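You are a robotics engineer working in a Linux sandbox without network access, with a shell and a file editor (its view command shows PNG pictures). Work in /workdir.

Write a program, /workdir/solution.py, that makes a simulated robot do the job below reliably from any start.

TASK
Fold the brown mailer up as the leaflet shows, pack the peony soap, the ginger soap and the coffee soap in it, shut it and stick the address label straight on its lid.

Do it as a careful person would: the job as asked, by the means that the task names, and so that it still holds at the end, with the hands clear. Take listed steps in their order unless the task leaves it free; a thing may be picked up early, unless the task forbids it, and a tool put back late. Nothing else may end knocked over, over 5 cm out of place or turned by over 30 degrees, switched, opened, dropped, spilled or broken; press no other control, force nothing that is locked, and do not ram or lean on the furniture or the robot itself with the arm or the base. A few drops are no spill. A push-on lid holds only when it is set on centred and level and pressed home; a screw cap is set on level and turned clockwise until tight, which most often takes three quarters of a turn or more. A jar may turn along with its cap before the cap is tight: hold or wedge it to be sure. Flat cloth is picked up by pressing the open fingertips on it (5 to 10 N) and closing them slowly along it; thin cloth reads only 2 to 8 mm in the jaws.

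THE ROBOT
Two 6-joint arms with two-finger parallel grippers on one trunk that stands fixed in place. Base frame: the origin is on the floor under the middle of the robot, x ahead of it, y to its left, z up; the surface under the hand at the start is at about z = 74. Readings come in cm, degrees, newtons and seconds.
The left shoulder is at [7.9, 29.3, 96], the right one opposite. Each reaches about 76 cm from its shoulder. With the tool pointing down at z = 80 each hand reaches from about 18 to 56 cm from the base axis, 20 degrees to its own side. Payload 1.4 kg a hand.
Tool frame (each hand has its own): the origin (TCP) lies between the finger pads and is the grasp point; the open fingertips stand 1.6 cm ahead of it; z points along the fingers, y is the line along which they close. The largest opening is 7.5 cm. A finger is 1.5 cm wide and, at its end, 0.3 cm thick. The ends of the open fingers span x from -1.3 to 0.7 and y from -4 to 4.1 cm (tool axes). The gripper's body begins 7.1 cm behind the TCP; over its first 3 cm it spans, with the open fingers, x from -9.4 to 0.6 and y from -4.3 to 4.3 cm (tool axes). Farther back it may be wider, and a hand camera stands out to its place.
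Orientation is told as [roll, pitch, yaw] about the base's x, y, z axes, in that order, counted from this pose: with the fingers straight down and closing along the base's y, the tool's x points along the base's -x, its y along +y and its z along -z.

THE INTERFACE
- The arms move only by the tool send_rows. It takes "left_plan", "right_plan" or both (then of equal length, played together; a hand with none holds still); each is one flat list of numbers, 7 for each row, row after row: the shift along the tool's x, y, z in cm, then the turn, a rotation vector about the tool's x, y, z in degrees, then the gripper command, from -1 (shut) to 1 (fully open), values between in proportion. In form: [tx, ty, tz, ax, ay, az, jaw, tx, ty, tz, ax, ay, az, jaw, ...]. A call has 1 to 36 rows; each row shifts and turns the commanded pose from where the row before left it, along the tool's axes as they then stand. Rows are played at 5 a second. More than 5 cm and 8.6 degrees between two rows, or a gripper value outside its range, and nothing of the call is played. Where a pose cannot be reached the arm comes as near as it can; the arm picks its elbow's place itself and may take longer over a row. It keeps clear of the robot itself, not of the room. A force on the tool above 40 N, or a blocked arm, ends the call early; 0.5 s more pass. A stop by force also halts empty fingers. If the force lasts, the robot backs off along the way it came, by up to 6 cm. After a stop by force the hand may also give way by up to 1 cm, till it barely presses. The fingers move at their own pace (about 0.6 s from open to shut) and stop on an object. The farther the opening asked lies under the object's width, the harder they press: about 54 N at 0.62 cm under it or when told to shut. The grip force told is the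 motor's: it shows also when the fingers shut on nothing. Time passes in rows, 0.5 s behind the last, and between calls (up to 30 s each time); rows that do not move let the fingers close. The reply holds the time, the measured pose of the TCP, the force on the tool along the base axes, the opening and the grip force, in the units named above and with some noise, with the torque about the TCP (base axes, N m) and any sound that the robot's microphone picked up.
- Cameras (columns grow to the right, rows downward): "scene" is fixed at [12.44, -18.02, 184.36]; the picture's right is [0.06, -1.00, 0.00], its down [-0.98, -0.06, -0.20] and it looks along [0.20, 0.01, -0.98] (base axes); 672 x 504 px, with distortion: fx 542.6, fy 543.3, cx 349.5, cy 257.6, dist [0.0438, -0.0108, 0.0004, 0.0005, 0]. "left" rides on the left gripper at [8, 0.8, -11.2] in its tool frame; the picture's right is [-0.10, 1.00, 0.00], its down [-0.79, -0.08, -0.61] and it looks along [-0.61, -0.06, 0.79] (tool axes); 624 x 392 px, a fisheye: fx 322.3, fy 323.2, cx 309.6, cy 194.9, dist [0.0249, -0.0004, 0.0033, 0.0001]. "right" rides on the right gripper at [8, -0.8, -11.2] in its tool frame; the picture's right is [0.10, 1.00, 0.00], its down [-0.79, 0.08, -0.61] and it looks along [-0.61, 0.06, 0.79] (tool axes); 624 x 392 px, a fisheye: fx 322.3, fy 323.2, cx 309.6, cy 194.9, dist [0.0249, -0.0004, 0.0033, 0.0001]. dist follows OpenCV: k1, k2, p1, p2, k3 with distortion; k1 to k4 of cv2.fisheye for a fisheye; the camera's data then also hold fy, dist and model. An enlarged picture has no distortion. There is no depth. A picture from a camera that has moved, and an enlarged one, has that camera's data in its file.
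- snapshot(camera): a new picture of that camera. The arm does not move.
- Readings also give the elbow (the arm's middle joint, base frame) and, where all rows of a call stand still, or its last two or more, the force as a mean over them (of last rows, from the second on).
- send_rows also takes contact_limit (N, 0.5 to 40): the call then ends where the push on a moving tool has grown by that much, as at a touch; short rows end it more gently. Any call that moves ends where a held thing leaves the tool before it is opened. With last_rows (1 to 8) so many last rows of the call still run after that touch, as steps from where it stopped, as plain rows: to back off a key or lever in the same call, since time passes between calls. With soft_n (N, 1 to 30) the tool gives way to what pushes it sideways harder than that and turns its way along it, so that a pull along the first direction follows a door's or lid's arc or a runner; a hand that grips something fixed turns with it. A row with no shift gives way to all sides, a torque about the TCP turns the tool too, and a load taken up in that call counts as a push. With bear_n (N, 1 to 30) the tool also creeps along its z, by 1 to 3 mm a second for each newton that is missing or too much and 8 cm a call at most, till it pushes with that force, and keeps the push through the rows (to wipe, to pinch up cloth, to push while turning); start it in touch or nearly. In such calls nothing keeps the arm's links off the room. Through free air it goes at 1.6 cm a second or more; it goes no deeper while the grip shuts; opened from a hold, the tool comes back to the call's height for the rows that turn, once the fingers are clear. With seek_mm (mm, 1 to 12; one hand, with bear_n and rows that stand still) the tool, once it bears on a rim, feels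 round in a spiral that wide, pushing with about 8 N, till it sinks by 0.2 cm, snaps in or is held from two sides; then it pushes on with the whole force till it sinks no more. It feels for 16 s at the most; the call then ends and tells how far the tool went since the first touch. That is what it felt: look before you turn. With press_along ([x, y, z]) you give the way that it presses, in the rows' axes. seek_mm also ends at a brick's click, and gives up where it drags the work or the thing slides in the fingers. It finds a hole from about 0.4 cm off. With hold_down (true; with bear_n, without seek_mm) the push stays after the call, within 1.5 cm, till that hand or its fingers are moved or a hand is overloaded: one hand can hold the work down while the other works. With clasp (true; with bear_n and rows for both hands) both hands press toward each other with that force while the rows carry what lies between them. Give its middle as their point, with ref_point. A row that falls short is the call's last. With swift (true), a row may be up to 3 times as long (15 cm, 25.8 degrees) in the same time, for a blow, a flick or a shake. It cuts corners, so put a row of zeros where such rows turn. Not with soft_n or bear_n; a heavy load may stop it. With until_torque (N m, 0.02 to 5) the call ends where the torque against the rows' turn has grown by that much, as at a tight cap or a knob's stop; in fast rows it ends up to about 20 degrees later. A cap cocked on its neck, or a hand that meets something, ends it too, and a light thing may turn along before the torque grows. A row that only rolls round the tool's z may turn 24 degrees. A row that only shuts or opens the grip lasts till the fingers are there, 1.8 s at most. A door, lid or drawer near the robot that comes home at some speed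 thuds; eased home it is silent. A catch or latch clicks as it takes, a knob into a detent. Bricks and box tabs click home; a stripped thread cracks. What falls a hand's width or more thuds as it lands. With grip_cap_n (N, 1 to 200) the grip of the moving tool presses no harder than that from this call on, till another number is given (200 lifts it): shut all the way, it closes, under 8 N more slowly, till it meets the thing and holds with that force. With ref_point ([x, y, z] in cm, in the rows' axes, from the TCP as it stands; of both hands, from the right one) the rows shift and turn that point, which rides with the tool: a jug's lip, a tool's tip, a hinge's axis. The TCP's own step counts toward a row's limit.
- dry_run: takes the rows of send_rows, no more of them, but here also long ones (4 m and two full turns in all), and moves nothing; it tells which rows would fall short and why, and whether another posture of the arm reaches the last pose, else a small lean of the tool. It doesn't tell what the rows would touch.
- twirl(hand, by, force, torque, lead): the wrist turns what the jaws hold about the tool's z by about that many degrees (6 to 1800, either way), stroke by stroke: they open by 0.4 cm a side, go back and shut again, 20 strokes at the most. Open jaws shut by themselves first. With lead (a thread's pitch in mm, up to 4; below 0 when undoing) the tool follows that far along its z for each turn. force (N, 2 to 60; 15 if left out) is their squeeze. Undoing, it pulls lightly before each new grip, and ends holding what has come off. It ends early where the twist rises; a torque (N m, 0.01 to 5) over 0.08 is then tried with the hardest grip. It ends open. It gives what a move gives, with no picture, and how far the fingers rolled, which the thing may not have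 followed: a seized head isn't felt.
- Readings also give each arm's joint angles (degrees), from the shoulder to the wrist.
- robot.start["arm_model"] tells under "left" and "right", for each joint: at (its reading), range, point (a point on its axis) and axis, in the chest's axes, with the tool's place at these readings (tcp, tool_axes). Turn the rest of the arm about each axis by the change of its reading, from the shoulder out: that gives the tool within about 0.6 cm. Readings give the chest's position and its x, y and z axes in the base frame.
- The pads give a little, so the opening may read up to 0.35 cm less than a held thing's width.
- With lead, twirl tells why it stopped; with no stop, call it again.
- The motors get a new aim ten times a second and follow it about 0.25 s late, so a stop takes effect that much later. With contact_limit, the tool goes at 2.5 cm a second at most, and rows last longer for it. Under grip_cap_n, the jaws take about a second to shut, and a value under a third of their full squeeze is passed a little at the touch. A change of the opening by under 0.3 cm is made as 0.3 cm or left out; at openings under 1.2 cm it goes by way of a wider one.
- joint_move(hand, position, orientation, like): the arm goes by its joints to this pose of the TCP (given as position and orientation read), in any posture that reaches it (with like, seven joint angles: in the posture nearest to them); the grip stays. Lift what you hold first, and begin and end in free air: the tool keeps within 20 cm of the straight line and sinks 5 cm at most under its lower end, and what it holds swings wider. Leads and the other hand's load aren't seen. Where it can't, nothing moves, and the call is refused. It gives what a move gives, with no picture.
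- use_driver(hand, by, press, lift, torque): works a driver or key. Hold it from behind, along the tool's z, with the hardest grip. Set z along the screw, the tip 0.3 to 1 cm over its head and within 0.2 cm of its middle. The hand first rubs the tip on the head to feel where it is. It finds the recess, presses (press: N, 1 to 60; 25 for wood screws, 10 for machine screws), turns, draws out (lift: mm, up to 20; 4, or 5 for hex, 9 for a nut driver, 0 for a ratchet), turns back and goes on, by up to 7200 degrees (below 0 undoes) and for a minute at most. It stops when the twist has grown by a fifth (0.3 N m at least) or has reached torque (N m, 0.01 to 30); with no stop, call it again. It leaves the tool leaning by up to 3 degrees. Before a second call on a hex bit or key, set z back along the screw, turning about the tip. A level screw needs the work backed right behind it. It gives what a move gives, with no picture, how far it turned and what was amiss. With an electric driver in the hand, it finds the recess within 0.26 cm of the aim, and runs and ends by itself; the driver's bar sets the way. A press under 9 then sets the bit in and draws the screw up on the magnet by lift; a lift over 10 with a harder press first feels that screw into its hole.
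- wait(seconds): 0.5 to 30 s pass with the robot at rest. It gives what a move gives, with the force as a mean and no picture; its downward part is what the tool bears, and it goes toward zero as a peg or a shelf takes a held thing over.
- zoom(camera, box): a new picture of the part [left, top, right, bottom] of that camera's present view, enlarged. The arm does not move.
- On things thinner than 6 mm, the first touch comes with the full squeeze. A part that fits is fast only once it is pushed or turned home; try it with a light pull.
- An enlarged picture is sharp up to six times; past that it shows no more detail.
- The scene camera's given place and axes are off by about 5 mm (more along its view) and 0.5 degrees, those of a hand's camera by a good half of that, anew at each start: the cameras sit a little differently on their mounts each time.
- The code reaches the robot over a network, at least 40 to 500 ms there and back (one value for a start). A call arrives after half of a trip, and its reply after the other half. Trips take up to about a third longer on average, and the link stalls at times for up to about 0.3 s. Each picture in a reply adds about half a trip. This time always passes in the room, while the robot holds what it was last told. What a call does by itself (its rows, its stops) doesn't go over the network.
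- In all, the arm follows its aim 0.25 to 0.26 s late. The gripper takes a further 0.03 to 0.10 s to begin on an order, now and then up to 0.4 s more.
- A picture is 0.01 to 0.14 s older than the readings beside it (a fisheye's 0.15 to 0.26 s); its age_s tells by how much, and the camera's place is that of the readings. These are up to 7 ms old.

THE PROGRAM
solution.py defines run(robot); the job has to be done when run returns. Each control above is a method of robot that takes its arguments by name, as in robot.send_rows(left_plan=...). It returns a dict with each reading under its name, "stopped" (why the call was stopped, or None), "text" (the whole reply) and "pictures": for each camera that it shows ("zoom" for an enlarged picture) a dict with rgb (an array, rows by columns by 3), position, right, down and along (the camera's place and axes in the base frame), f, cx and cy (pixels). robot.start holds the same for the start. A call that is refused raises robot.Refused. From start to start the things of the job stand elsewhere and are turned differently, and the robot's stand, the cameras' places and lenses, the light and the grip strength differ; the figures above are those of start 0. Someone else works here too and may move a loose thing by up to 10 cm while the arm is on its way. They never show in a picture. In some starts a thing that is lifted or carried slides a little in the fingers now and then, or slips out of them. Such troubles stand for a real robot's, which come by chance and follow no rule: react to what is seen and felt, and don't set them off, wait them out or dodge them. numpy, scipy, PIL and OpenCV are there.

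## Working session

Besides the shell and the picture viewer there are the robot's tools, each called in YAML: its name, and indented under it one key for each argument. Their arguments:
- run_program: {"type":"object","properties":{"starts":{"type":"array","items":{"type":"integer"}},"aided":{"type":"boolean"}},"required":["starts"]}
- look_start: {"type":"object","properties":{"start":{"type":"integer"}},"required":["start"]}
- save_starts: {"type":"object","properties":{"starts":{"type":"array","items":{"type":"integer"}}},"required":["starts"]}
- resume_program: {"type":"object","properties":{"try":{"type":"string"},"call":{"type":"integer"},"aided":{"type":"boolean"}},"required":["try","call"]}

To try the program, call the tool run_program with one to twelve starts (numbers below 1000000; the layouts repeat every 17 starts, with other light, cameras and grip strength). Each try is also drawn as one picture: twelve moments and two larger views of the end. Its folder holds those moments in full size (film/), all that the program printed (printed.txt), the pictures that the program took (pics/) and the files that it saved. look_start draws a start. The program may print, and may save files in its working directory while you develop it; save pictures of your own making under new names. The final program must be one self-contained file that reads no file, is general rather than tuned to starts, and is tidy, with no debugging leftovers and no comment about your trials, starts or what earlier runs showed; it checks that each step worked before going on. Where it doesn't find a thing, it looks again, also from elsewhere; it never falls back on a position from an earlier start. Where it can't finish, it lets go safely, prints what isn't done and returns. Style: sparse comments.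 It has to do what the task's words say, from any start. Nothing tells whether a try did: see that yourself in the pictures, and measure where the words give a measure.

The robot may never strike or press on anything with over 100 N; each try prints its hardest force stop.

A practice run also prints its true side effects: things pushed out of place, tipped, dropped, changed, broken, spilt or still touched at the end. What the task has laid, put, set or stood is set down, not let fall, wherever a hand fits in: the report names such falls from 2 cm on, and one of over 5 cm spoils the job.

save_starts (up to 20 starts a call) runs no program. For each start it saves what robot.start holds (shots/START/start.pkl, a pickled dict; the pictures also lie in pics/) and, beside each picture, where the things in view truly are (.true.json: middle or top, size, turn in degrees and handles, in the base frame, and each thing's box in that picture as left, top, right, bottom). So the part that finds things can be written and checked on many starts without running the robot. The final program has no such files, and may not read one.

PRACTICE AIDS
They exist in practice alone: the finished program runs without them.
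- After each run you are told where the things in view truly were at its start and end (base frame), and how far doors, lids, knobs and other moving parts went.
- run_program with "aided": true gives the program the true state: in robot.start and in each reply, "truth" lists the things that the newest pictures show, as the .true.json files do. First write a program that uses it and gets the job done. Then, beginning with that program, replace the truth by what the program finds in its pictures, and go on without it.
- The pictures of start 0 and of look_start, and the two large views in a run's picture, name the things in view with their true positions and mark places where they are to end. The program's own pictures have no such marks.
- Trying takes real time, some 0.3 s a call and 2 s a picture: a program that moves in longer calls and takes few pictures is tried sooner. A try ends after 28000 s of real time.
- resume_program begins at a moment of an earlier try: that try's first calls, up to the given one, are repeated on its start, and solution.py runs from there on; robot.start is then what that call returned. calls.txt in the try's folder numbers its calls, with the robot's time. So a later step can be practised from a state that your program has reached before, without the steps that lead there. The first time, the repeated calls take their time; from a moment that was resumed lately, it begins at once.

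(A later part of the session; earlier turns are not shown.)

```bash
cd /workdir && cat src/a_geom.py src/b_camera.py src/c_robot.py src/d_mailer.py
```

```text
import re

import cv2
import numpy as np
from scipy import ndimage, optimize
from scipy.spatial.transform import Rotation

HANDS = ("left", "right")
SIDE = {"left": 1.0, "right": -1.0}
OTHER = {"left": "right", "right": "left"}
TOOL_DOWN = np.diag([-1.0, 1.0, -1.0])
EX, EY, EZ = np.eye(3)
TABLE = 74.0
OPEN = 7.5


class Failed(Exception):
    pass


def vec(*a):
    return np.array(a, float)


def norm(v):
    return np.linalg.norm(v, axis=-1)


def unit(v):
    v = np.asarray(v, float)
    return v / np.maximum(norm(v), 1e-12)[..., None]


def dot(a, b):
    return np.sum(a * b, axis=-1)


def sin(a):
    return np.sin(np.radians(a))


def cos(a):
    return np.cos(np.radians(a))


def atan2(y, x):
    return np.degrees(np.arctan2(y, x))


def wrap(a, period=360.0):
    return (a + period / 2) % period - period / 2


def from_rotvec(v):
    return cv2.Rodrigues(np.radians(np.asarray(v, float)))[0]


def rot(axis, angle):
    return from_rotvec(unit(axis) * angle)


def rotvec(R):
    return Rotation.from_matrix(R).as_rotvec(degrees=True)


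def pose(p=(0, 0, 0), R=None):
    T = np.eye(4)
    T[:3, 3] = p
    if R is not None:
        T[:3, :3] = R
    return T


def inv(T):
    return pose(-T[:3, :3].T @ T[:3, 3], T[:3, :3].T)


def apply(T, P):
    return np.asarray(P, float) @ T[:3, :3].T + T[:3, 3]


def turn_about(point, axis, angle):
    R = rot(axis, angle)
    return pose(point - R @ np.asarray(point, float), R)


def shifted(T, d):
    return pose(T[:3, 3] + d, T[:3, :3])


def nudged(T, twist):
    """T shifted and turned about its own origin, along the base axes."""
    return pose(T[:3, 3] + twist[:3], from_rotvec(twist[3:]) @ T[:3, :3])


def twist_between(A, B):
    return np.r_[B[:3, 3] - A[:3, 3], rotvec(B[:3, :3] @ A[:3, :3].T)]


def blend(A, B, s):
    return nudged(A, s * twist_between(A, B))


def gap(A, B):
    return norm(twist_between(A, B).reshape(2, 3))


def heading(T):
    return atan2(T[1, 0], T[0, 0])


def on_table(x, y, turn):
    return pose((x, y, TABLE), rot(EZ, turn))


class Camera:
    """A picture with its lens model; T is the camera's pose (right, down, along)."""

    def __init__(self, picture):
        self.rgb = picture["rgb"]
        u, _, v = np.linalg.svd(np.array([picture["right"], picture["down"], picture["along"]]).T)
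        self.T = pose(picture["position"], u @ v)
        self.f = vec(picture["f"], picture.get("fy", picture["f"]))
        self.c = vec(picture["cx"], picture["cy"])
        self.fisheye = picture.get("model") == "fisheye"
        self.dist = np.array(picture.get("dist", np.zeros(5)), float)
        self.size = vec(self.rgb.shape[1], self.rgb.shape[0])

    def pixels(self, P):
        """Pixels of points given in the camera's own frame."""
        k = self.dist
        if self.fisheye:
            r = np.maximum(np.hypot(P[..., 0], P[..., 1]), 1e-9)
            t = np.arctan2(r, P[..., 2])
            t2 = t * t
            xy = P[..., :2] * (t * (1 + t2 * (k[0] + t2 * (k[1] + t2 * (k[2] + t2 * k[3])))) / r)[..., None]
        else:
            xy = np.clip(P[..., :2] / np.maximum(P[..., 2:], 1e-3), -1.3, 1.3)
            x, y = xy[..., 0], xy[..., 1]
            r2 = x * x + y * y
            g = 1 + r2 * (k[0] + r2 * (k[1] + r2 * k[4]))
            xy = np.stack([x * g + 2 * k[2] * x * y + k[3] * (r2 + 2 * x * x),
                           y * g + k[2] * (r2 + 2 * y * y) + 2 * k[3] * x * y], -1)
        return xy * self.f + self.c

    def project(self, P):
        return self.pixels(apply(inv(self.T), P))

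    def inside(self, uv, border=2):
        return np.all((uv >= border) & (uv <= self.size - 1 - border), -1)

    def rays(self, uv):
        """Unit rays through pixels, in the camera's own frame."""
        K = np.array([[self.f[0], 0, self.c[0]], [0, self.f[1], self.c[1]], [0, 0, 1]])
        undistort = cv2.fisheye.undistortPoints if self.fisheye else cv2.undistortPoints
        xy = undistort(np.asarray(uv, float).reshape(-1, 1, 2), K, self.dist)[:, 0]
        d = np.column_stack([xy, np.ones(len(xy))])
        return d / np.linalg.norm(d, axis=1, keepdims=True)

    def on_plane(self, uv, z):
        d = self.rays(uv) @ self.T[:3, :3].T
        return self.T[:3, 3] + d * ((z - self.T[2, 3]) / d[:, 2:])

    def sample(self, P, image=None):
        """The picture resampled at a grid of points, and where that grid is in view."""
        uv = self.project(P).astype(np.float32)
        image = self.rgb if image is None else image
        return cv2.remap(image, uv[..., 0], uv[..., 1], cv2.INTER_LINEAR), self.inside(uv)


class Kinematics:
    """Closed-form inverse kinematics of one arm, from the robot's own arm model."""

    def __init__(self, model, chest):
        keep = [0, 1, 3, 4, 5, 6]
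        self.q0 = np.array(model["at"])[keep]
        self.range = np.array(model["range"])[keep]
        self.point = np.array(model["point"])[keep] + chest
        self.axis = unit(np.array(model["axis"])[keep])
        u, _, v = np.linalg.svd(np.array(model["tool_axes"]).T)
        self.tool0 = pose(np.array(model["tcp"]) + chest, u @ v)
        p, a = self.point, self.axis
        wrist = p[4] + a[4] * ((p[5] - p[4]) @ a[4])
        self.wrist_in_tool = apply(inv(self.tool0), wrist)
        self.radial0 = np.cross(a[1], EZ)
        flat = [vec((x - p[0]) @ self.radial0, x[2]) for x in (p[1], p[2], p[3], wrist)]
        self.shoulder = flat[0]
        links = np.diff(flat, axis=0)
        self.length = norm(links)
        self.slope0 = atan2(links[:, 1], links[:, 0])

    def frames(self, q):
        T, out = np.eye(4), []
        for p, a, d in zip(self.point, self.axis, q - self.q0):
            T = T @ turn_about(p, a, d)
            out.append(T)
        return np.array(out)

    def tool(self, q):
        return self.frames(q)[-1] @ self.tool0

    def joints(self, q):
        """A point on each joint's axis, the axes, and the tool's pose."""
        F = self.frames(q)
        R = F[:, :3, :3]
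        return dot(R, self.point[:, None]) + F[:, :3, 3], dot(R, self.axis[:, None]), F[-1] @ self.tool0

    def solve(self, T):
        w = apply(T, self.wrist_in_tool) - self.point[0] * (1, 1, 0)
        radial = unit(w * (1, 1, 0))
        slope3 = atan2(T[2, 2], T[:3, 2] @ radial)
        d = vec(w @ radial, w[2]) - self.length[2] * vec(cos(slope3), sin(slope3)) - self.shoulder
        a, b, c = self.length[0], self.length[1], norm(d)
        slack = a + b - c
        c = min(c, a + b - 1e-6)
        line = atan2(d[1], d[0])
        slope1 = line + np.degrees(np.arccos(np.clip((a * a + c * c - b * b) / (2 * a * c), -1, 1)))
        slope2 = line - np.degrees(np.arccos(np.clip((b * b + c * c - a * a) / (2 * b * c), -1, 1)))
        sink = wrap(self.slope0 - (slope1, slope2, slope3))
        swing = atan2(self.radial0[0] * radial[1] - self.radial0[1] * radial[0], self.radial0 @ radial)
        q = self.q0 + (swing * self.axis[0][2], sink[0], sink[1] - sink[0], wrap(sink[2] - sink[1]), 0, 0)
        for j, k in ((4, 2), (5, 0)):
            F = self.frames(q)[-1]
            n, have, want = F[:3, :3] @ self.axis[j], (F @ self.tool0)[:3, k], T[:3, k]
            q[j] += atan2(np.linalg.det([n, have, want]), have @ want - (have @ n) * (want @ n))
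        q[5] = wrap(q[5])
        return q, slack

    def margin(self, T):
        """Degrees to the nearest joint limit; below zero the pose is out of reach."""
        q, slack = self.solve(T)
        return min(np.min(q - self.range[:, 0]), np.min(self.range[:, 1] - q), 10 * (slack - 0.5))


def read_pose(reply, hand):
    R = Rotation.from_euler("xyz", reply[hand + "_orientation"], degrees=True).as_matrix()
    return pose(reply[hand + "_position"], R @ TOOL_DOWN)


def screw(axis, point, origin):
    """Twist about origin of a one-degree turn about each given line."""
    axis = np.atleast_2d(axis)
    return np.hstack([np.radians(np.cross(axis, origin - point)), axis]).T


def slide(direction):
    direction = np.atleast_2d(direction)
    return np.hstack([direction, 0 * direction]).T


class Step:
    """A pose of the hand, its opening, and the force and torque (N cm) that it is to exert at a point of it."""

    def __init__(self, T, opening=None, force=(0, 0, 0), point=(0.3, 0, 1.6), torque=(0, 0, 0)):
        self.T, self.opening = T, opening
        self.load = np.r_[force, np.cross(T[:3, :3] @ point, force) + torque].astype(float)

    def placed(self, frame, opening=None):
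        step = Step(frame @ self.T, opening if self.opening is None else self.opening)
        step.load = (self.load.reshape(2, 3) @ frame[:3, :3].T).ravel()
        return step

    def mirrored(self, side):
        M = np.diag([1.0, side, 1.0, 1.0])
        step = Step(M @ self.T @ M, self.opening)
        step.load = self.load * (1, side, 1, side, 1, side)
        return step

    def toward(self, other, s):
        step = Step(blend(self.T, other.T, s), self.opening + s * (other.opening - self.opening))
        step.load = self.load + s * (other.load - self.load)
        return step


def as_steps(path):
    return [g if isinstance(g, Step) else Step(g) for g in (path if isinstance(path, list) else [path])]


class Arm:
    """One arm: where it truly is, given its readings, and what to command to get it somewhere."""

    LAG = vec(0.32, 1.1, 0.87, 0.75, 0.6, 0.63)
    BIAS = vec(0, -0.13, -0.2, -0.1, 0, 0)
    STIFFNESS = vec(140, 140, 140, 17.5, 17.5, 17.5)
    PLAY = vec(0.22, 0.08, 0.06, 0.0, 0.08, 0.1)
    # Joint offsets, sag, link lengths, base shift, tool shift, passing error, camera mount.
    SPREAD = np.r_[1.3, 2.0, 2.5, 2.5, 2.0, 3.0, [0.7] * 3, [0.2] * 3, [0.5] * 3, [0.1] * 3,
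                   [0.07] * 3, [0.15] * 3, [0.17] * 3, [0.2] * 3]
    PASSING, MOUNT = slice(18, 24), slice(24, 30)

    def __init__(self, name, start):
        self.name = name
        self.kin = Kinematics(start["arm_model"][name], np.array(start["chest position"]))
        self.error = np.zeros(len(self.SPREAD))
        self.aim = self.read = read_pose(start, name)
        self.eye = inv(self.read) @ Camera(start["pictures"][name]).T
        self.q = self.want = self.kin.solve(self.read)[0]
        self.way = np.zeros(6)
        self.trim = np.zeros((2, 6))
        self.step = Step(self.read, OPEN)
        self.width = OPEN
        self.force = np.zeros(3)

    def model(self, q, way, with_slopes=False):
        e = self.error
        points, axes, T = self.kin.joints(q)
        load = np.cross(apply(T, (-3, 0, -10)) - points[1:4], -EZ) @ axes[1] / 30
        points, axes, T = self.kin.joints(q + e[:6] + np.r_[0, e[6:9] * load, 0, 0] - self.PLAY * way)
        shifts = slide(np.vstack([unit(np.diff(points[1:5], axis=0)), np.eye(3), T[:3, :3].T]))
        true = nudged(T, shifts @ e[9:18] + e[self.PASSING])
        if not with_slopes:
            return true
        turns = screw(axes, points, T[:3, 3])
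        return true, np.hstack([turns, turns[:, 1:4] * load, shifts, np.eye(6)])

    def camera_pose(self, q):
        """The hand camera's true pose, and how its twist depends on the arm's errors."""
        T, slopes = self.model(q, self.push(), True)
        C = T @ nudged(self.eye, self.error[self.MOUNT])
        carry = np.hstack([slide(np.eye(3)), screw(np.eye(3), T[:3, 3], C[:3, 3])])
        return C, np.hstack([carry @ slopes, np.kron(np.eye(2), T[:3, :3])])

    def push(self):
        return np.tanh((self.kin.solve(self.aim)[0] - self.q) / 0.3)

    @property
    def goal(self):
        return self.step.T

    @property
    def at(self):
        return self.model(self.q, self.push())

    def update(self, reply):
        self.read = read_pose(reply, self.name)
        self.q = self.kin.solve(self.read)[0]
        self.width = reply[self.name + "_width"]
        self.force = np.array(reply[self.name + "_wrist_force"])

    def reading_for(self, T, way):
        guess = T
        for _ in range(3):
            q = self.kin.solve(guess)[0]
            guess = guess @ inv(self.model(q, way)) @ T
        return guess

    def margin(self, T):
        return self.kin.margin(self.reading_for(T, 0.0))

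    def rows(self, steps):
        """Commanded poses for steps; each joint is led by what its friction and its load hold it back."""
        out, want, way = [], self.want, self.way
        for step in steps:
            q = self.kin.solve(self.reading_for(step.T, 0.0))[0]
            loaded = q + step.load @ self.jacobian(q) / self.STIFFNESS
            way = np.clip(way + (loaded - want) / 0.15, -1, 1)
            self.trim = self.trim * np.exp(-np.abs(loaded - want) / 6)
            want = loaded
            led = np.clip(loaded + self.lead(q, way), *(self.kin.range + (0.3, -0.3)).T)
            out.append((self.kin.tool(led), step, want, way))
        return out

    def jacobian(self, q):
        points, axes, T = self.kin.joints(q)
        return np.hstack([np.cross(axes, T[:3, 3] - points), axes]).T

    def exerted(self, point=(0.3, 0, 1.6)):
        """The force at a point of the hand that best explains how far the joints are held back."""
        J = self.jacobian(self.q)
        J = J[:3] + np.cross(J[3:].T, self.read[:3, :3] @ point).T
        behind = self.kin.solve(self.aim)[0] - self.q - self.BIAS - 0.7 * self.LAG * self.way
        return np.linalg.lstsq((J / self.STIFFNESS / self.LAG).T, behind / self.LAG, rcond=None)[0]

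    def lead(self, q, way):
        points, axes, T = self.kin.joints(q)
        lever = np.abs(np.cross(apply(T, (-3, 0, -10)) - points, EZ) @ axes[1])
        lag = self.LAG + self.PLAY + (0, 0.033 * (lever[1] - 35), 0, 0.02 * lever[3], 0, 0)
        return way * (lag + np.where(way > 0, *self.trim)) + self.BIAS

    def miss(self):
        tips = [apply(T, [(0, 4, 1.6), (0, -4, 1.6)]) for T in (self.goal, self.at)]
        return norm(tips[0] - tips[1]).max()

    def correct(self):
        """Adds to each joint's lead what it fell short by in free air, or turns a joint round that went well past."""
        short = self.kin.solve(self.reading_for(self.goal, 0.0))[0] - (self.q - self.PLAY * self.push())
        self.way = self.way.copy()
        for j, size in enumerate((0.2, 0.2, 0.25, 0.4, 0.4, 0.8)):
            if abs(self.way[j]) > 0.99 and self.way[j] * short[j] > 0:
                self.trim[int(short[j] < 0), j] += 0.8 * abs(short[j])
            elif abs(short[j]) > size:
                self.way[j] = np.sign(short[j])
                self.trim[int(short[j] < 0), j] = -0.15
        self.trim = np.clip(self.trim, -0.8, 0.8)

    def let_be(self):
        self.aim, self.want, self.way = self.read, self.q, np.zeros(6)
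        self.step = Step(self.at, self.step.opening)


class Arms:
    """Turns paths of true hand poses into rows and keeps track of what was commanded."""

    def __init__(self, robot):
        self.robot = robot
        self.reply = robot.start
        self.arm = {h: Arm(h, robot.start) for h in HANDS}
        self.sounds = ""

    def __getitem__(self, hand):
        return self.arm[hand]

    def note(self, reply):
        self.reply = reply
        self.sounds += " ".join(line for line in reply["text"].splitlines() if line.startswith("heard"))
        for arm in self.arm.values():
            arm.update(reply)

    def play(self, steps, **options):
        """Plays steps for one or both hands. Returns False where the call ended early."""
        rows = {h: self[h].rows(s) for h, s in steps.items()}
        fine, last = [], {h: self[h].aim for h in rows}
        for row in zip(*rows.values()):
            far = np.max([gap(last[h], r[0]) for h, r in zip(rows, row)], axis=0)
            n = int(max(1, np.ceil(far[0] / 4.9), np.ceil(far[1] / 8.5)))
            fine += [{h: (blend(last[h], r[0], (i + 1) / n), *r[1:]) for h, r in zip(rows, row)} for i in range(n)]
            last = {h: r[0] for h, r in zip(rows, row)}
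        for first in range(0, len(fine), 36):
            part, plans = fine[first:first + 36], {}
            for h in rows:
                aims = [self[h].aim] + [row[h][0] for row in part]
                plans[h + "_plan"] = []
                for before, after, row in zip(aims, aims[1:], part):
                    change = inv(before) @ after
                    jaw = np.clip(2 * row[h][1].opening / OPEN - 1, -1, 1)
                    plans[h + "_plan"] += [round(float(x), 4) for x in (*change[:3, 3], *rotvec(change[:3, :3]), jaw)]
            reply = self.robot.send_rows(**plans, **options)
            ended = re.search(r"(?:as far as the arm can:|stopped in) row (\d+)", reply["text"])
            for h, row in part[min(int(ended.group(1)), len(part)) - 1 if ended else -1].items():
                self[h].aim, self[h].step, self[h].want, self[h].way = row
            self.note(reply)
            if "now the measured one" in reply["text"]:
                idle = {h: self[h].step for h in HANDS if h not in rows}
                for arm in self.arm.values():
                    arm.let_be()
                if "left the tool" in reply["text"]:
                    left = fine[first + min(int(ended.group(1)), len(part)) - 1:]
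                    return self.play({h: [idle[h] if h in idle else row[h][1] for row in left] for h in HANDS}, **options)
                if idle:
                    self.play({h: [step] * 2 for h, step in idle.items()})
            if ended or reply["stopped"]:
                return False
        return True

    def move(self, paths, frame=np.eye(4), speed=20.0, spin=40.0, rest=0, **options):
        """Moves hands in step through lists of steps or plain poses, given in a frame."""
        paths = {h: as_steps(p) for h, p in paths.items()}
        last = {h: self[h].step for h in paths}
        steps = {h: [] for h in paths}
        for k in range(max(map(len, paths.values()))):
            goals = {h: p[min(k, len(p) - 1)].placed(frame, last[h].opening) for h, p in paths.items()}
            far = np.max([gap(last[h].T, goals[h].T) for h in paths], axis=0)
            n = int(max(1, np.ceil(5 * far[0] / speed - 0.05), np.ceil(5 * far[1] / spin - 0.05)))
            for h in paths:
                steps[h] += [last[h].toward(goals[h], (i + 1) / n) for i in range(n)]
            last = goals
        return self.play({h: s + s[-1:] * rest for h, s in steps.items()}, **options)

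    def settle(self, *hands, within=0.3):
        for _ in range(2):
            off = [h for h in hands if self[h].miss() > within]
            if not off:
                break
            for h in off:
                self[h].correct()
            self.play({h: [self[h].step] * 2 for h in off})

    def grip(self, openings, **options):
        steps = {h: self[h].step.placed(np.eye(4)) for h in openings}
        for h, opening in openings.items():
            steps[h].opening = opening
        self.play({h: [step] for h, step in steps.items()}, **options)

    def wait(self, seconds):
        self.note(self.robot.wait(seconds=seconds))


# The blank in its own frame (cm): origin under the middle of the base, x toward the lid, y to the left.
CARD = 0.28
HALF_X, HALF_Y, WALL = 5.9, 10.8, 6.75
LID_X, TUCK_X, TUCK_END = 12.65, 24.15, 30.3
TOP_Y, INNER_Y, INNER_END = 17.65, 18.35, 24.82
EAR_Y, EAR_END, WING_Y, WING_END = 10.5, 15.95, 9.73, 15.57


def blank_panels():
    """name: (parent, point on the crease, crease axis, outline)."""
    def both(half):
        return half + [(x, -y) for x, y in half[::-1]]

    notch = [(-12.63 + 1.07 * sin(a), 1.07 * cos(a)) for a in (0, 25, 50, 77)]
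    panels = {
        "base": (None, None, None, both([(-HALF_X, HALF_Y), (HALF_X, HALF_Y)])),
        "front": ("base", (-HALF_X, 0), EY, both([(-HALF_X, EAR_Y), (-12.63, EAR_Y)] + notch)),
        "back": ("base", (HALF_X, 0), -EY, both([(HALF_X, EAR_Y), (LID_X, EAR_Y)])),
        "lid": ("back", (LID_X, 0), -EY, both([(LID_X, WING_Y), (TUCK_X, WING_Y)])),
        "tuck": ("lid", (TUCK_X, 0), -EY,
                 both([(TUCK_X, 9.22), (28.1, 9.22), (28.95, 9.05), (29.65, 8.58), (30.13, 7.87), (TUCK_END, 7.0)])),
    }
    ear = [(6.17, EAR_Y), (6.17, 15.55), (6.57, EAR_END), (10.85, EAR_END), (12.22, 13.5), (12.42, EAR_Y)]
    wing = [(12.95, WING_Y), (13.1, 10.75), (13.55, 11.8), (14.2, 12.7), (15.1, 13.65), (16.3, 14.6),
            (17.8, WING_END), (21.4, WING_END), (23.45, WING_Y)]
    for hand, s in SIDE.items():
        def side(points):
            return [(x, s * y) for x, y in points]

        def strip(y0, x0, y1, x1):
            return side([(-x0, y0), (x0, y0), (x1, y1), (-x1, y1)])

        panels[hand + " outer"] = ("base", (0, s * HALF_Y), s * EX, strip(HALF_Y, 6.02, TOP_Y, 6.02))
        panels[hand + " top"] = (hand + " outer", (0, s * TOP_Y), s * EX, strip(TOP_Y, 5.62, INNER_Y, 5.6))
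        panels[hand + " inner"] = (hand + " top", (0, s * INNER_Y), s * EX, strip(INNER_Y, 5.6, INNER_END, 5.33))
        panels[hand + " front ear"] = ("front", (0, s * EAR_Y), s * EX, side([(-x, y) for x, y in ear]))
        panels[hand + " back ear"] = ("back", (0, s * EAR_Y), s * EX, side(ear))
        panels[hand + " wing"] = ("lid", (0, s * WING_Y), s * EX, side(wing))
    return panels


PANELS = blank_panels()
NAMES = list(PANELS)
CREASES = NAMES[1:]


def fold(angles):
    """For each panel, the map from flat coordinates to the folded mailer's."""
    frames = {"base": np.eye(4)}
    for name in CREASES:
        parent, point, axis, _ = PANELS[name]
        frames[name] = frames[parent] @ turn_about(vec(*point, CARD / 2), axis, angles.get(name, 0.0))
    return frames


def moved_by(name):
    return [] if name == "base" else [name] + moved_by(PANELS[name][0])


def sides_of(outline):
    """Start, end and outward normal of each side of a polygon."""
    a = np.array(outline, float)
    b = np.roll(a, -1, axis=0)
    t = unit(b - a) * np.sign(np.sum(a[:, 0] * b[:, 1] - a[:, 1] * b[:, 0]))
    return a, b, np.column_stack([t[:, 1], -t[:, 0]])


def panel_bounds():
    """Each panel's convex outline as rows of (normal, distance)."""
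    bounds = np.tile(vec(0, 0, 1), (len(NAMES), 12, 1))
    for k, name in enumerate(NAMES):
        a, _, n = sides_of(cv2.convexHull(np.float32(PANELS[name][3]))[:, 0])
        bounds[k, :len(a)] = np.column_stack([n, dot(a, n)])
    return bounds


BOUNDS = panel_bounds()


def depth_in(points):
    """How far flat points (..., panel, 2) lie inside their panels."""
    return np.min(BOUNDS[..., 2] - dot(points[..., None, :], BOUNDS[..., :2]), axis=-1)


def edge_samples(step=0.7):
    """Points along all panel outlines: panel, place, outward normal, and the panel across a crease or -1."""
    rows = []
    for k, name in enumerate(NAMES):
        for a, b, n in zip(*sides_of(PANELS[name][3])):
            count = max(1, int(norm(b - a) / step))
            for s in (np.arange(count) + 0.5) / count:
                p = a + s * (b - a)
                across = np.flatnonzero(depth_in(np.tile(p + 0.05 * n, (len(NAMES), 1))) > 0)
                rows.append((k, *p, 0, *n, 0, across[0] if len(across) else -1))
    rows = np.array(rows)
    return rows[:, 0].astype(int), rows[:, 1:4], rows[:, 4:7], rows[:, 7].astype(int)


EDGE_PANEL, EDGE_POINT, EDGE_NORMAL, EDGE_ACROSS = edge_samples()
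CARRIES = np.array([[c in moved_by(name) for c in CREASES] for name in NAMES], float)


def hits(frames, eye, points):
    """For each ray from eye through a point and each panel: where it meets it, in units of the point's range."""
    back = np.array([inv(F) for F in frames])
    origin = back[:, :3, :3] @ eye + back[:, :3, 3]
    ray = np.einsum("kij,nj->nki", back[:, :3, :3], points - eye)
    t = (CARD / 2 - origin[:, 2]) / np.where(np.abs(ray[..., 2]) < 1e-9, 1e-9, ray[..., 2])
    inside = depth_in(origin[:, :2] + t[..., None] * ray[..., :2]) > 0
    return np.where(inside & (t > 0), t, np.inf)


def box_corners(x, y, z):
    return np.array([(a, b, c) for a in x for b in y for c in z], float)


def hand_parts(hand, opening):
    """The hand as convex pieces in its tool frame."""
    finger = [(1.6, -0.4, 0.25), (0.0, -1.4, 0.45), (-1.7, -3.0, 0.7), (-5.5, -6.8, 2.3), (-7.1, -7.6, 2.3)]
    parts = []
    for s in (1, -1):
        rings = [box_corners((x, 0.65), (s * opening / 2, s * (opening / 2 + thick)), (z,)) for z, x, thick in finger]
        parts += [np.vstack(rings[:3]), np.vstack(rings[2:])]
    y = 0.8 * SIDE[hand]
    return parts + [box_corners((-9.4, 0.6), (-4.3, 4.3), (-7.1, -10.1)),
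                    box_corners((-7.6, -1.2), (-3.2, 3.2), (-10.1, -20.0)),
                    np.vstack([box_corners((-1.5,), (-1.2, 1.2), (-11, -14)), box_corners((9,), (y - 1, y + 1), (-13, -15))]),
                    box_corners((6.3, 11.5), (y - 2.2, y + 2.2), (-10.2, -15.5))]
```

```bash
cd /workdir && cat src/e_track.py dev.py exp/h.py exp/e33.py exp/e30.py; cat dry.py
```

```text
class View:
    """A picture prepared for finding card edges; source is the camera that took it."""

    def __init__(self, source, picture, arms):
        self.source = source
        self.camera = Camera(picture)
        self.given = self.camera.T
        self.q = arms[source].kin.solve(self.given @ inv(arms[source].eye))[0] if source in HANDS else None
        smooth = cv2.GaussianBlur(self.camera.rgb.astype(np.float32), (0, 0), 0.8)
        self.warm = (smooth[..., 0] - smooth[..., 2]) / (smooth.sum(axis=2) + 60)
        self.light = np.log(smooth.sum(axis=2) + 40)
        self.hidden = None

    def mask_robot(self, arms, beyond):
        """Marks where the robot is in the picture, as far as it is nearer than beyond."""
        cam = self.camera
        mask = np.zeros(cam.rgb.shape[:2], np.uint8)
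        for hand in HANDS:
            arm = arms[hand]
            T = arm.at if hand != self.source else cam.T @ inv(nudged(arm.eye, arm.error[Arm.MOUNT]))
            parts = [apply(T, part) for part in hand_parts(hand, arm.width)]
            if hand == self.source:
                parts = parts[:5]
            else:
                joints = arm.kin.joints(arm.q)[0]
                cube = box_corners(*[(-3.3, 3.3)] * 3)
                parts += [np.vstack([a + cube, b + cube]) for a, b in zip(joints[1:4], joints[2:5])]
            for part in parts:
                local = apply(inv(cam.T), np.vstack([part, (part[:, None] + part).reshape(-1, 3) / 2]))
                if local[:, 2].min() > -2 and norm(local).min() < beyond:
                    cv2.fillConvexPoly(mask, cv2.convexHull(np.int32(cam.pixels(local))), 1)
        self.hidden = cv2.dilate(mask, np.ones((7, 7), np.uint8))

    def along(self, image, uv, normal, offsets):
        grid = np.float32(uv[:, None] + normal[:, None] * offsets[:, None])
        return cv2.remap(image, grid[..., 0], grid[..., 1], cv2.INTER_LINEAR, borderMode=cv2.BORDER_REPLICATE)


def find_fingertip(rgb, guess):
    """The pixel of a dark fingertip against a bright ground, or None."""
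    u, v = np.int32(guess)
    patch = np.float32(rgb[v - 18:v + 26, u - 20:u + 20].max(axis=2))
    patch = cv2.resize(patch, None, fx=4, fy=4, interpolation=cv2.INTER_CUBIC)
    dark, bright = np.percentile(patch[-24:], 15), np.median(patch[:64])
    if bright < 1.8 * dark + 20:
        return None
    labels = cv2.connectedComponents(np.uint8(patch < (dark + bright) / 2))[1]
    ys, xs = np.nonzero(labels == np.bincount(labels[-16:].ravel(), minlength=2)[1:].argmax() + 1)
    end = ys < ys.min() + 16
    if ys.min() == 0 or np.ptp(xs[end]) > 40:
        return None
    return vec(u - 20, v - 18) + (vec(xs[end].mean(), ys.min()) + 0.5) / 4 - 0.5


def visible_edges(camera, place, angles):
    """The mailer's edges that a camera sees: pixel, normal, slopes of the pixel's offset, and their kind."""
    folded = fold(angles)
    frames = np.array([place @ folded[name] for name in NAMES])
    eye = camera.T[:3, 3]
    R = frames[EDGE_PANEL, :3, :3]
    middle = dot(R, (EDGE_POINT + CARD / 2 * EZ)[:, None]) + frames[EDGE_PANEL, :3, 3]
    outward, up = dot(R, EDGE_NORMAL[:, None]), R[:, :, 2]
    facing = dot(unit(eye - middle), up)
    P = middle + up * np.sign(facing)[:, None] * CARD / 2
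    uv = camera.project(P)
    keep = camera.inside(uv, 5) & (np.abs(facing) > 0.12) & ((P - eye) @ camera.T[:3, 2] > 2)
    index = np.flatnonzero(keep)
    t = hits(frames, eye, P[index] - 0.15 * outward[index])
    t[np.arange(len(index)), EDGE_PANEL[index]] = np.inf
    index = index[t.min(axis=1) > 1]
    P, uv, outward, up = P[index], uv[index], outward[index], up[index]
    tangent = unit(camera.project(P + 0.05 * np.cross(up, outward)) - uv)
    normal = tangent[:, ::-1] * (1, -1)
    normal *= np.sign(dot(normal, camera.project(P + 0.05 * outward) - uv))[:, None]
    push = np.column_stack([dot(camera.project(P + 0.02 * e) - uv, normal) / 0.02 for e in np.eye(3)])
    aside = unit(push)
    against_card = np.isfinite(hits(frames, eye, P + 0.5 * aside).min(axis=1))

    def turning(point, axes):
        return np.radians(np.cross(P - point, push) @ axes.T)

    creases = np.zeros((len(P), len(CREASES)))
    for k, name in enumerate(CREASES):
        F = frames[k + 1]
        creases[:, k] = turning(apply(F, (*PANELS[name][1], CARD / 2)), F[:3, :3] @ PANELS[name][2])
    creases *= CARRIES[EDGE_PANEL[index]]
    slopes = np.hstack([push, turning(place[:3, 3], np.eye(3)), creases, -push, -turning(eye, np.eye(3))])
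    across = EDGE_ACROSS[index]
    bend = dot(frames[across, :3, 2], up)
    useful = (across < 0) | (bend < 0.85)
    return uv[useful], normal[useful], slopes[useful], against_card[useful], index[useful]


def edge_strength(view, uv, normal, against_card, reach):
    """How much each offset along the normal looks like the expected edge."""
    offsets = np.arange(-reach - 1.5, reach + 1.6, 0.5)
    warm, light = (view.along(image, uv, normal, offsets) for image in (view.warm, view.light))
    cooler, darker = warm[:, :-6] - warm[:, 6:], light[:, :-6] - light[:, 6:]
    strength = np.where(against_card[:, None], np.abs(darker) / 0.25, cooler / 0.16)
    strength *= np.clip(warm[:, :-6] / 0.08, 0, 1)
    return offsets[3:-3], strength * (view.along(view.hidden, uv, normal, offsets[3:-3]) == 0)


def support(view, place, angles):
    """How well a picture bears out the edges of a mailer in this place and shape."""
    uv, normal, _, against_card, _ = visible_edges(view.camera, place, angles)
    if not len(uv):
        return 0.0
    offsets, strength = edge_strength(view, uv, normal, against_card, 4)
    found = np.max(np.clip(strength, 0, 1) * np.exp(-0.5 * (offsets / 3.0) ** 2), axis=1)
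    return np.sum((found - 0.3) * (view.along(view.hidden, uv, normal, np.zeros(1))[:, 0] == 0))


class Tracker:
    """Kalman filter over the mailer's place and creases and the errors of the arms and cameras."""

    PLACE, ANGLES, OWN = slice(0, 6), slice(6, 22), 22
    BLOCK = {"left": slice(22, 52), "right": slice(52, 82), "scene": slice(82, 88)}

    def __init__(self, arms):
        self.arms = arms
        self.place = on_table(0, 0, 0)
        self.angles = dict.fromkeys(CREASES, 0.0)
        self.scene_error = np.zeros(6)
        self.cov = np.diag(np.r_[2, 2, 0.01, 0.01, 0.01, 4, [0.1] * 16, Arm.SPREAD, Arm.SPREAD, [0.5] * 3, [0.4] * 3] ** 2)
        self.seen_from = {h: arms[h].q for h in HANDS}
        for hand in HANDS:
            q = arms[hand].kin.solve(pose((38, 12 * SIDE[hand], 82), TOOL_DOWN))[0]
            slopes = np.zeros((3, len(self.cov)))
            slopes[:, self.BLOCK[hand]][:, :24] = arms[hand].model(q, 0.0, True)[1][:3]
            self.measure(slopes, np.zeros(3), 0.45)

    def measure(self, slopes, surprise, sigma):
        gain = self.cov @ slopes.T @ np.linalg.inv(slopes @ self.cov @ slopes.T + sigma ** 2 * np.eye(len(slopes)))
        self.shift(gain @ surprise)
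        self.cov -= gain @ slopes @ self.cov

    def shift(self, d):
        self.place = nudged(self.place, d[self.PLACE])
        self.angles = {name: self.angles[name] + x for name, x in zip(CREASES, d[self.ANGLES])}
        self.scene_error += d[self.BLOCK["scene"]]
        for hand in HANDS:
            self.arms[hand].error += d[self.BLOCK[hand]]

    def forget(self, k, sigma):
        self.cov[k, :] = self.cov[:, k] = 0
        self.cov[k, k] = sigma ** 2

    def expect(self, angles, sigma):
        for name, angle in angles.items():
            self.angles[name] = float(angle)
            self.forget(6 + CREASES.index(name), sigma)

    def may_have_moved(self, far, turn):
        self.cov[[0, 1, 5], [0, 1, 5]] += vec(far, far, turn) ** 2

    def age(self, hand):
        """The part of an arm's error that its model doesn't cover fades as the arm moves on."""
        arm, first = self.arms[hand], self.BLOCK[hand].start
        k = np.arange(first, first + 30)[Arm.PASSING]
        keep = 0.9 * np.exp(-norm(arm.q - self.seen_from[hand]) / 60)
        arm.error[Arm.PASSING] *= keep
        self.cov[k, :] *= keep
        self.cov[:, k] *= keep
        self.cov[k, k] += (1 - keep ** 2) * Arm.SPREAD[Arm.PASSING] ** 2
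        self.seen_from[hand] = arm.q

    def fit_mount(self, hand, views):
        """Places the hand's camera by where the open fingertips appear in its pictures."""
        arm, cam = self.arms[hand], views[0].camera
        columns = np.arange(len(self.cov))[self.BLOCK[hand]][Arm.MOUNT]
        for tip in (vec(0.6, 3.98, 1.6), vec(0.6, -3.98, 1.6)):
            def pixel(change):
                return cam.pixels(apply(inv(nudged(arm.eye, arm.error[Arm.MOUNT] + change)), tip))

            found = [find_fingertip(view.camera.rgb, pixel(0)) for view in views]
            found = [uv for uv in found if uv is not None and norm(uv - pixel(0)) < 17]
            if found:
                slopes = np.zeros((2, len(self.cov)))
                slopes[:, columns] = np.transpose([(pixel(0.01 * e) - pixel(0)) / 0.01 for e in np.eye(6)])
                self.measure(slopes, np.median(found, axis=0) - pixel(0), 0.8)

    def camera_pose(self, view):
        if view.source == "scene":
            return nudged(view.given, self.scene_error), np.eye(6)
        return self.arms[view.source].camera_pose(view.q)

    def fit(self, views, shapes=()):
        """Brings the estimate in line with the pictures, in that one of several shapes which they bear out best.

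        Returns for each panel how many of its edge points were found and how many were expected.
        """
        for hand in {view.source for view in views} & set(HANDS):
            self.age(hand)
        G = [np.eye(self.OWN, len(self.cov))]
        poses = []
        for view in views:
            T, slopes = self.camera_pose(view)
            G.append(np.zeros((6, len(self.cov))))
            G[-1][:, self.BLOCK[view.source]] = slopes
            poses.append(T)
            view.camera.T = T
            view.mask_robot(self.arms, norm(T[:3, 3] - self.place[:3, 3]) + 12)
        G = np.vstack(G)
        if shapes:
            self.expect(shapes[0], 3)
            doubtful = np.any([CARRIES[:, CREASES.index(name)] for name in shapes[0]], axis=0)
            y = self.align(views, poses, G @ self.cov @ G.T + 1e-4 * np.eye(len(G)), doubtful)[0]
            place = nudged(self.place, y[self.PLACE])
            angles = {name: self.angles[name] + x for name, x in zip(CREASES, y[self.ANGLES])}
            self.scores = [sum(support(view, place, {**angles, **shape}) for view in views) for shape in shapes]
            self.expect(shapes[np.argmax(self.scores)], 3)
        prior = G @ self.cov @ G.T + 1e-4 * np.eye(len(G))
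        y, info, found = self.align(views, poses, prior)
        gain = self.cov @ G.T @ np.linalg.inv(prior)
        self.shift(gain @ y)
        targets = [nudged(T, d) for T, d in zip(poses, y[self.OWN:].reshape(-1, 6))]
        left = [twist_between(self.camera_pose(view)[0], T) for view, T in zip(views, targets)]
        self.shift(gain @ np.concatenate([np.zeros(self.OWN), *left]))
        self.cov -= gain @ (prior - np.linalg.inv(info)) @ gain.T
        self.cov = (self.cov + self.cov.T) / 2
        for view in views:
            view.camera.T = self.camera_pose(view)[0]
        return found

    def align(self, views, poses, prior, ignored=np.zeros(len(NAMES), bool)):
        y, stiff = np.zeros(len(prior)), np.linalg.inv(prior)
        for trust in (1, 0.8, 0.6, 0.4, 0.25, 0.12, 0.05, 0, 0):
            place = nudged(self.place, y[self.PLACE])
            angles = {name: self.angles[name] + x for name, x in zip(CREASES, y[self.ANGLES])}
            rows = []
            for k, (view, T) in enumerate(zip(views, poses)):
                own = slice(self.OWN + 6 * k, self.OWN + 6 * k + 6)
                view.camera.T = nudged(T, y[own])
                uv, normal, slopes, against_card, index = visible_edges(view.camera, place, angles)
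                if not len(uv):
                    continue
                J = np.zeros((len(uv), len(y)))
                J[:, :self.OWN], J[:, own] = slopes[:, :self.OWN], slopes[:, self.OWN:]
                spread = np.minimum(trust * np.sqrt(dot(J @ prior, J)), 22) + 1.3
                offsets, strength = edge_strength(view, uv, normal, against_card, np.ceil(2.2 * spread.max()))
                peaks = strength * (strength >= ndimage.maximum_filter1d(strength, 3, axis=1))
                score = np.minimum(peaks, 1.2) * np.exp(-0.35 * (offsets / spread[:, None]) ** 2)
                best = np.argmax(score * (np.abs(offsets) < 2.2 * spread[:, None]), axis=1)
                n = np.arange(len(uv))
                a, b, c = (strength[n, np.clip(best + i, 0, len(offsets) - 1)] for i in (-1, 0, 1))
                d = offsets[best] + 0.25 * np.clip((c - a) / np.maximum(2 * b - a - c, 1e-6), -1, 1)
                weight = np.clip((peaks[n, best] - 0.2) / 0.6, 0, 1) * (np.abs(d) < 2.2 * spread)
                free = (view.along(view.hidden, uv, normal, np.zeros(1))[:, 0] == 0) & ~ignored[EDGE_PANEL[index]]
                rows.append((J[free], d[free], weight[free], spread[free], index[free]))
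                view.last = uv[free], normal[free], d[free], weight[free]
            if not rows:
                return 0 * y, stiff, {}
            J, d, weight, spread, index = (np.concatenate(part) for part in zip(*rows))
            step = np.zeros(len(y))
            for _ in range(6):
                w = weight / (1 + ((d - J @ step) / (0.6 * spread)) ** 2) / (spread + 0.5) ** 2
                info = stiff + J.T @ (J * w[:, None])
                step = np.linalg.solve(info, J.T @ (w * d) - stiff @ y)
            y += step
        good = (weight > 0.2) & (np.abs(d - J @ step) < 1.5)
        panel = EDGE_PANEL[index]
        return y, info, {name: (int(good[panel == k].sum()), int(np.sum(panel == k))) for k, name in enumerate(NAMES)}
# development helpers (not part of the final program)
import pickle, time as _time, json as _json, os as _os
np.set_printoptions(precision=2, suppress=True, linewidth=200)
LONG={'left front ear':'left front ear','right front ear':'right front ear','left back ear':'left back ear','right back ear':'right back ear','left outer wall':'left outer','right outer wall':'right outer','left wall top':'left top','right wall top':'right top','left inner wall':'left inner','right inner wall':'right inner','front wall':'front','back wall':'back','lid':'lid','tuck flap':'tuck','left lid wing':'left wing','right lid wing':'right wing'}
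def short(n): return ''.join(w[0] for w in n.split()) if ' ' in n else n[0].upper()
def truth_of(reply): return {t['name']:t for t in reply.get('truth',[]) or []}
def true_angles(reply): return {LONG[n[13:]]:t['now'] for n,t in truth_of(reply).items() if n[13:] in LONG and 'now' in t}
def true_box(reply):
    t=truth_of(reply).get('brown mailer')
    if not t: return None
    B=on_table(*t['centre'][:2],t['yaw']+90)
    ax=[np.cross(t2['axis'],EZ) if n[13:]=='front wall' else None for n,t2 in truth_of(reply).items() if n[13:]=='front wall']
    return B
def fmt_angles(a): return ' '.join(f'{short(k)}{v:.0f}' for k,v in sorted(a.items()) if abs(v)>=.5)
def notes_of(r): return ' '.join('|'+l[:170] for l in r.get('text','').split('\n') if l.strip() and not l.startswith(('time','left_','right_','chest','left joints','right joints','stops so far')))
def overlay(view,path=None,arms=None):
    im=np.ascontiguousarray(view.camera.rgb.copy())
    if view.hidden is not None:
        cs,_=cv2.findContours(view.hidden,cv2.RETR_LIST,cv2.CHAIN_APPROX_NONE);cv2.drawContours(im,cs,-1,(255,0,255),1)
    im=cv2.resize(im,None,fx=2,fy=2,interpolation=cv2.INTER_CUBIC)
    for uv,n,d,w in zip(*getattr(view,'last',[])):
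        c=(0,255,0) if w>.2 and abs(d)<1.5 else (255,0,0)
        cv2.circle(im,tuple(np.int32((uv*2+.5)*8)),12,c,-1,cv2.LINE_AA,3)
    if path: cv2.imwrite(path,im[...,::-1])
    return im
class _P(pickle.Pickler):
    def persistent_id(s,o): return o.__name__ if isinstance(o,type) and globals().get(o.__name__) is o and o.__name__!='Rotation' else None
class _U(pickle.Unpickler):
    def persistent_load(s,n): return globals()[n]
def dump(o,p):
    with open(p,'wb') as f: _P(f).dump(o)
def load(p): return _U(open(p,'rb')).load()

class Counted:
    def __init__(s,r,n=0): s.r=r;s.n=n;s.start=r.start;s.Refused=r.Refused;s.truth=r.start.get('truth');s.known={}
    def __getattr__(s,k):
        def f(**kw):
            s.n+=1;rep=getattr(s.r,k)(**kw)
            if 'truth' in rep: s.truth=rep['truth']
            return rep
        return f
def tru(J): return {'truth':J.robot.truth}
def ckpt(J,name):
    r=J.robot;J.robot=J.arms.robot=None;J.arms.reply={k:v for k,v in J.arms.reply.items() if k!='pictures'};J.ncalls=r.n
    dump(J.__dict__,f'ck_{name}.pkl');J.robot=J.arms.robot=r;print(f'== {name} call {r.n}',flush=True)
def begin(robot):
    if not _os.path.exists('/workdir/resume.txt'): return Job(Counted(robot)),False
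    J=Job.__new__(Job);J.__dict__.update(load('/workdir/runs/'+open('/workdir/resume.txt').read().strip()))
    J.robot=J.arms.robot=Counted(robot,J.ncalls)
    for a in J.arms.arm.values():
        if a.trim.ndim==1: a.trim=np.zeros((2,6));a.step=Step(a.__dict__.pop('goal'),a.jaw)
    return J,True
def S(J,tag,hands=HANDS,finger=0):
    out=[tag]
    for h in hands:
        A=J.arms[h];s=SIDE[h];T=J.at(h);G=Step(inv(J.place)@A.goal).mirrored(s).T
        tip=vec(.3,finger*(A.width/2+.12),1.6);tg=vec(.3,finger*(A.step.opening/2+.12),1.6)
        out.append(f"{h[0]}{apply(T,tip).round(1)} e{(apply(T,tg)-apply(G,tg)).round(1)}{twist_between(G,T)[3:].round()} x{(J.place[:3,:3].T@A.exerted(tip*(1,s,1))*(1,s,1)).round()} w{A.width:.1f}"+(f" g{J.arms.reply[h+'_gripper_force']:.0f}" if J.arms.reply.get(h+'_gripper_force',0)>2 else ''))
    t=truth_of(tru(J)).get('brown mailer')
    if t:
        D=inv(J.place)@on_table(*t['centre'][:2],t['yaw']+90)
        out.append(f"M{D[:2,3].round(1)} {heading(D):.0f}"+(f" tilt{t['tilt']} z{t['centre'][2]}" if t['tilt'] or t['centre'][2]>74.25 else ''))
    print(re.sub(r'\s+',' ',' '.join(out)),fmt_angles({k:v for k,v in true_angles(tru(J)).items() if abs(v-SHOWN.get(k,0))>1.5}),notes_of(J.arms.reply),flush=True)
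    SHOWN.update({k:v for k,v in true_angles(tru(J)).items() if abs(v-SHOWN.get(k,0))>1.5})
SHOWN={}
_look=Job.look
def logged_look(J,*sources,tag='',shapes=()):
    raw={};pic=View.__init__
    def grab(s,source,picture,arms): raw[source]=picture;pic(s,source,picture,arms)
    View.__init__=grab;views=[J.picture(s) for s in sources];View.__init__=pic
    r=J.arms.robot;J.arms.robot=None;J.arms.reply={k:v for k,v in J.arms.reply.items() if k!='pictures'}
    dump(dict(track=J.track,raw=raw,truth=r.truth,tag=tag,shapes=shapes),f'look_{r.n:03d}.pkl');J.arms.robot=r
    J.found=J.track.fit(views,shapes);ta=true_angles(tru(J))
    print(f'  look{r.n} {tag}',np.sum(list(J.found.values()),0),J.place[:2,3],'%.1f'%heading(J.place),' '.join(f'{short(k)}{J.angles[k]:.0f}/{v:.0f}' for k,v in ta.items() if abs(v-J.angles[k])>2.5),flush=True)
    return views
Job.look=logged_look
def cheat(J,sigma=1.5):
    J.track.expect(true_angles(tru(J)),sigma)
def calibrate(J):
    J.track.place=true_box(J.robot.start)
    J.arms.move({h:shifted(J.arms[h].goal,EZ*2) for h in HANDS})
    V=[]
    for yaw,lean,x,y,z in ((-80,15,0,17,12),(-20,10,-1,14,11),(-110,30,2,13,10)):
        J.move({h:touch((x,y,z),tilted(yaw,lean,-60)) for h in HANDS},rest=3,spin=40)
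        V+=J.look(*HANDS)
    for h in HANDS: J.track.fit_mount(h,[v for v in V if v.source==h])
    J.look(*HANDS)

_corr=Arm.correct
VERB=[0]
def corr(s):
    if VERB[0]: print('   settle',s.name[0],'%.2f'%s.miss(),s.kin.solve(s.reading_for(s.goal,0.))[0]-(s.q-s.PLAY*s.push()),s.way)
    _corr(s)
Arm.correct=corr
LOG=[]
_note=Arms.note
def note(s,reply):
    _note(s,reply)
    LOG.append({h:dict(aim=s[h].aim,read=s[h].read,goal=s[h].goal,way=s[h].way,f=reply[h+'_wrist_force'],t=reply[h+'_torque'],q=reply[h+'_joint angles'],w=s[h].width) for h in HANDS})
    LOG[-1]['text']=notes_of(reply)
    if reply.get('stopped') or 'as far as' in reply['text']: print('  !!',s.robot.n,notes_of(reply),flush=True)
    pickle.dump(LOG,open('log.pkl','wb'))
Arms.note=note
def allang(J,tag,srcs=('scene','left','right')):
    a={}
    for s in srcs:
        J.robot.snapshot(camera=s);a.update(true_angles(tru(J)))
    print('   ',tag,' '.join(f'{short(k)}{v:.1f}' for k,v in sorted(a.items())),flush=True)
def tab(J,hand):
    a=true_angles(tru(J));k=[hand+x for x in(' outer',' top',' inner')]
    if all(x in a for x in k):
        p=apply(fold({'left'+x[len(hand):]:a[x] for x in k})['left inner'],(0,INNER_END,CARD/2));print('      tab %.2f %.2f'%(p[1],p[2]),[a[x] for x in k],flush=True)
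def run(robot):
    J,resumed=begin(robot)
    fold_wings(J);ckpt(J,'wings')
    if J.arms['right'].width<.45: return
    start_tuck(J,'left')
    J.robot.snapshot(camera='scene')
    shut_lid(J,'left')
    J.arms.wait(2);J.track.may_have_moved(1,3);J.look(*HANDS);S(J,'shut',[])
    ckpt(J,'shut')
def sides(J):
    J.robot.snapshot(camera='scene');lock_side(J,'left');ckpt(J,'left')
    let_go(J,['right'],by=vec(-4,0,7))
    J.travel({'right':touch((-3,19,11),tilted(-30,27,-40),0)})
    carry_box(J,'left',J.place@pose((0,10,0)))
    J.look('right');S(J,'carried')
    roll_side(J,'right');lock_side(J,'right')
    let_go(J,['right']);J.move({'right':touch((-3,17,12),tilted(-30,27,-40),7.5)})
    carry_box(J,'left',J.place@pose((0,-6,0)))
    let_go(J,['left'])
    J.travel({h:touch((-3,17,12),tilted(-30,27,-40),7.5) for h in HANDS})
    J.track.may_have_moved(.6,2);J.look(*HANDS);S(J,'box',[])
def lid(J):
    fold_wings(J)
    J.move({h:touch((-2,20,17),tilted(-70,50,-60),7.5) for h in HANDS},rest=3)
    J.track.may_have_moved(1,3);J.look(*HANDS);S(J,'wings',[])
    ckpt(J,'wings')
    start_tuck(J,'left')
    J.track.may_have_moved(1,3);J.look('right');S(J,'tuck',[]);cheat(J)
    shut_lid(J,'left')
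    J.arms.wait(2);J.track.may_have_moved(1,3);J.look(*HANDS);S(J,'shut',[])
    ckpt(J,'shut')
def run(robot):
    J,resumed=begin(robot)
    sides(J)
    ckpt(J,'box')
    lid(J)
# offline dry run: python3 dry.py exp/x.py checkpoint ; checks reach and clearance of every move
import sys
exec(open('/workdir/off.py').read());exec(open('/workdir/exp/h.py').read())
from scipy.spatial import ConvexHull
PTS={}
for n,p in PANELS.items():
    o=np.array(p[3]);g=np.mgrid[o[:,0].min():o[:,0].max()+.01:.5,o[:,1].min():o[:,1].max()+.01:.5].reshape(2,-1).T
    g=g[[cv2.pointPolygonTest(np.float32(o),tuple(x),False)>=0 for x in g]]
    e=np.vstack([np.linspace(a,b,int(norm(b-a)/.25)+2) for a,b in zip(o,np.roll(o,-1,0))])
    g=np.vstack([g,e]);PTS[n]=np.c_[g,np.full(len(g),CARD/2)]
PN=['tipA','rootA','tipB','rootB','body','wrist','stick','cam']
def clearance(T,w,hand,angles,skip=()):
    F=fold(angles);out={}
    for pn,part in zip(PN,hand_parts(hand,max(w,0))):
        eq=ConvexHull(part).equations
        out['table',pn]=apply(T,part)[:,2].min()
        for n in NAMES:
            if n in skip: continue
            P=apply(inv(T)@F[n],PTS[n]);out[n,pn]=(P@eq[:,:3].T+eq[:,3]).max(1).min()-CARD/2
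    return out
def draw(items,angles,path,k=9):
    ims=[];F=fold(angles)
    for V in (np.array([[0,-1,0],[-1,0,0]]),np.array([[0,-1,0],[0,0,-1]]),np.array([[1,0,0],[0,0,-1]])):
        im=np.full((46*k,56*k,3),255,np.uint8);c=vec(28,26 if V[1,0] else 40);px=lambda P:np.int32((P@V.T+c)*k)
        for n in NAMES: cv2.polylines(im,[px(apply(F[n],[(x,y,CARD/2) for x,y in PANELS[n][3]]))],1,(30,90,160))
        for (T,w,h),col in zip(items,[(200,0,0),(0,140,0),(0,0,200),(0,0,0)]*3):
            for p in hand_parts(h,w): cv2.polylines(im,[cv2.convexHull(px(apply(T,p)))],1,col)
        ims.append(im)
    cv2.imwrite(path,np.hstack(ims))
DIRS=unit(np.random.RandomState(0).randn(3000,3))
def hand_gap(P):
    hi=np.array([(p@DIRS.T).max(0) for p in P[0]]);lo=np.array([(p@DIRS.T).min(0) for p in P[1]])
    return (lo[None]-hi[:,None]).max(2).min()
def dry_play(s,steps,**o):
    J=JOB[0];line=[];s.sounds+=' click click'
    for h,st in steps.items():
        a=s[h];rows=a.rows(st);m=min(a.margin(x.T) for x in st);worst={}
        for x in st[::max(1,len(st)//8)]+st[-1:]:
            for k,v in clearance(inv(J.place)@x.T,x.opening,h,J.angles).items():
                if v<(1.0 if not k[1].startswith('tip') else -.1) and not (k[0]=='table' and v>.3): worst[k]=min(v,worst.get(k,9))
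        a.aim,a.step,a.want,a.way=rows[-1];a.read=a.reading_for(a.step.T,0.);a.q=a.kin.solve(a.read)[0];a.width=max(a.step.opening,0)
        line.append(f"{h[0]} n{len(st)} m{m:.0f}"+('!!' if m<3 else '')+' '+' '.join(f'{short(k[0])}/{k[1]}:{v:.1f}' for k,v in sorted(worst.items(),key=lambda kv:kv[1])[:5]))
    P=[np.vstack([apply(s[h].goal,p) for p in hand_parts(h,s[h].width)]) for h in HANDS]
    d=hand_gap([[apply(s[h].goal,p) for p in hand_parts(h,s[h].width)] for h in HANDS])
    print('   ',' | '.join(line),f'hands {d:.1f}' if d<5 else '');return True
JOB=[None];DRY=True
if __name__=='__main__':
    Arms.play=dry_play;Arms.settle=lambda *a,**k:None;Arms.wait=lambda *a:None;Job.look=lambda *a,**k:[]
    def _m(J,hand,name,angles,*a):
        J.angles[own(hand,name)]=v={'left inner':25,'front':28,'left back ear':23}[name] if max(angles)<50 else 91;return v
    def _l(J,*a,shapes=(),**k):
        if len(shapes)>1 and 'front' in shapes[0]: J.angles.update(shapes[22])
        return []
    Job.look=_l
    Job.measure=_m
    def begin(r):
        J=Job.__new__(Job);J.__dict__.update(load('/workdir/runs/'+sys.argv[2]));JOB[0]=J
        for a in J.arms.arm.values():
            if a.trim.ndim==1: a.trim=np.zeros((2,6));a.step=Step(a.__dict__.pop('goal'),a.jaw)
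        class R:
            truth=[];n=0
            def snapshot(s,**k): pass
        J.robot=R();return J,True
    def ckpt(*a): pass
    def S(J,tag,*a,**k): print(tag)
    exec(open(sys.argv[1]).read());run(None)
```

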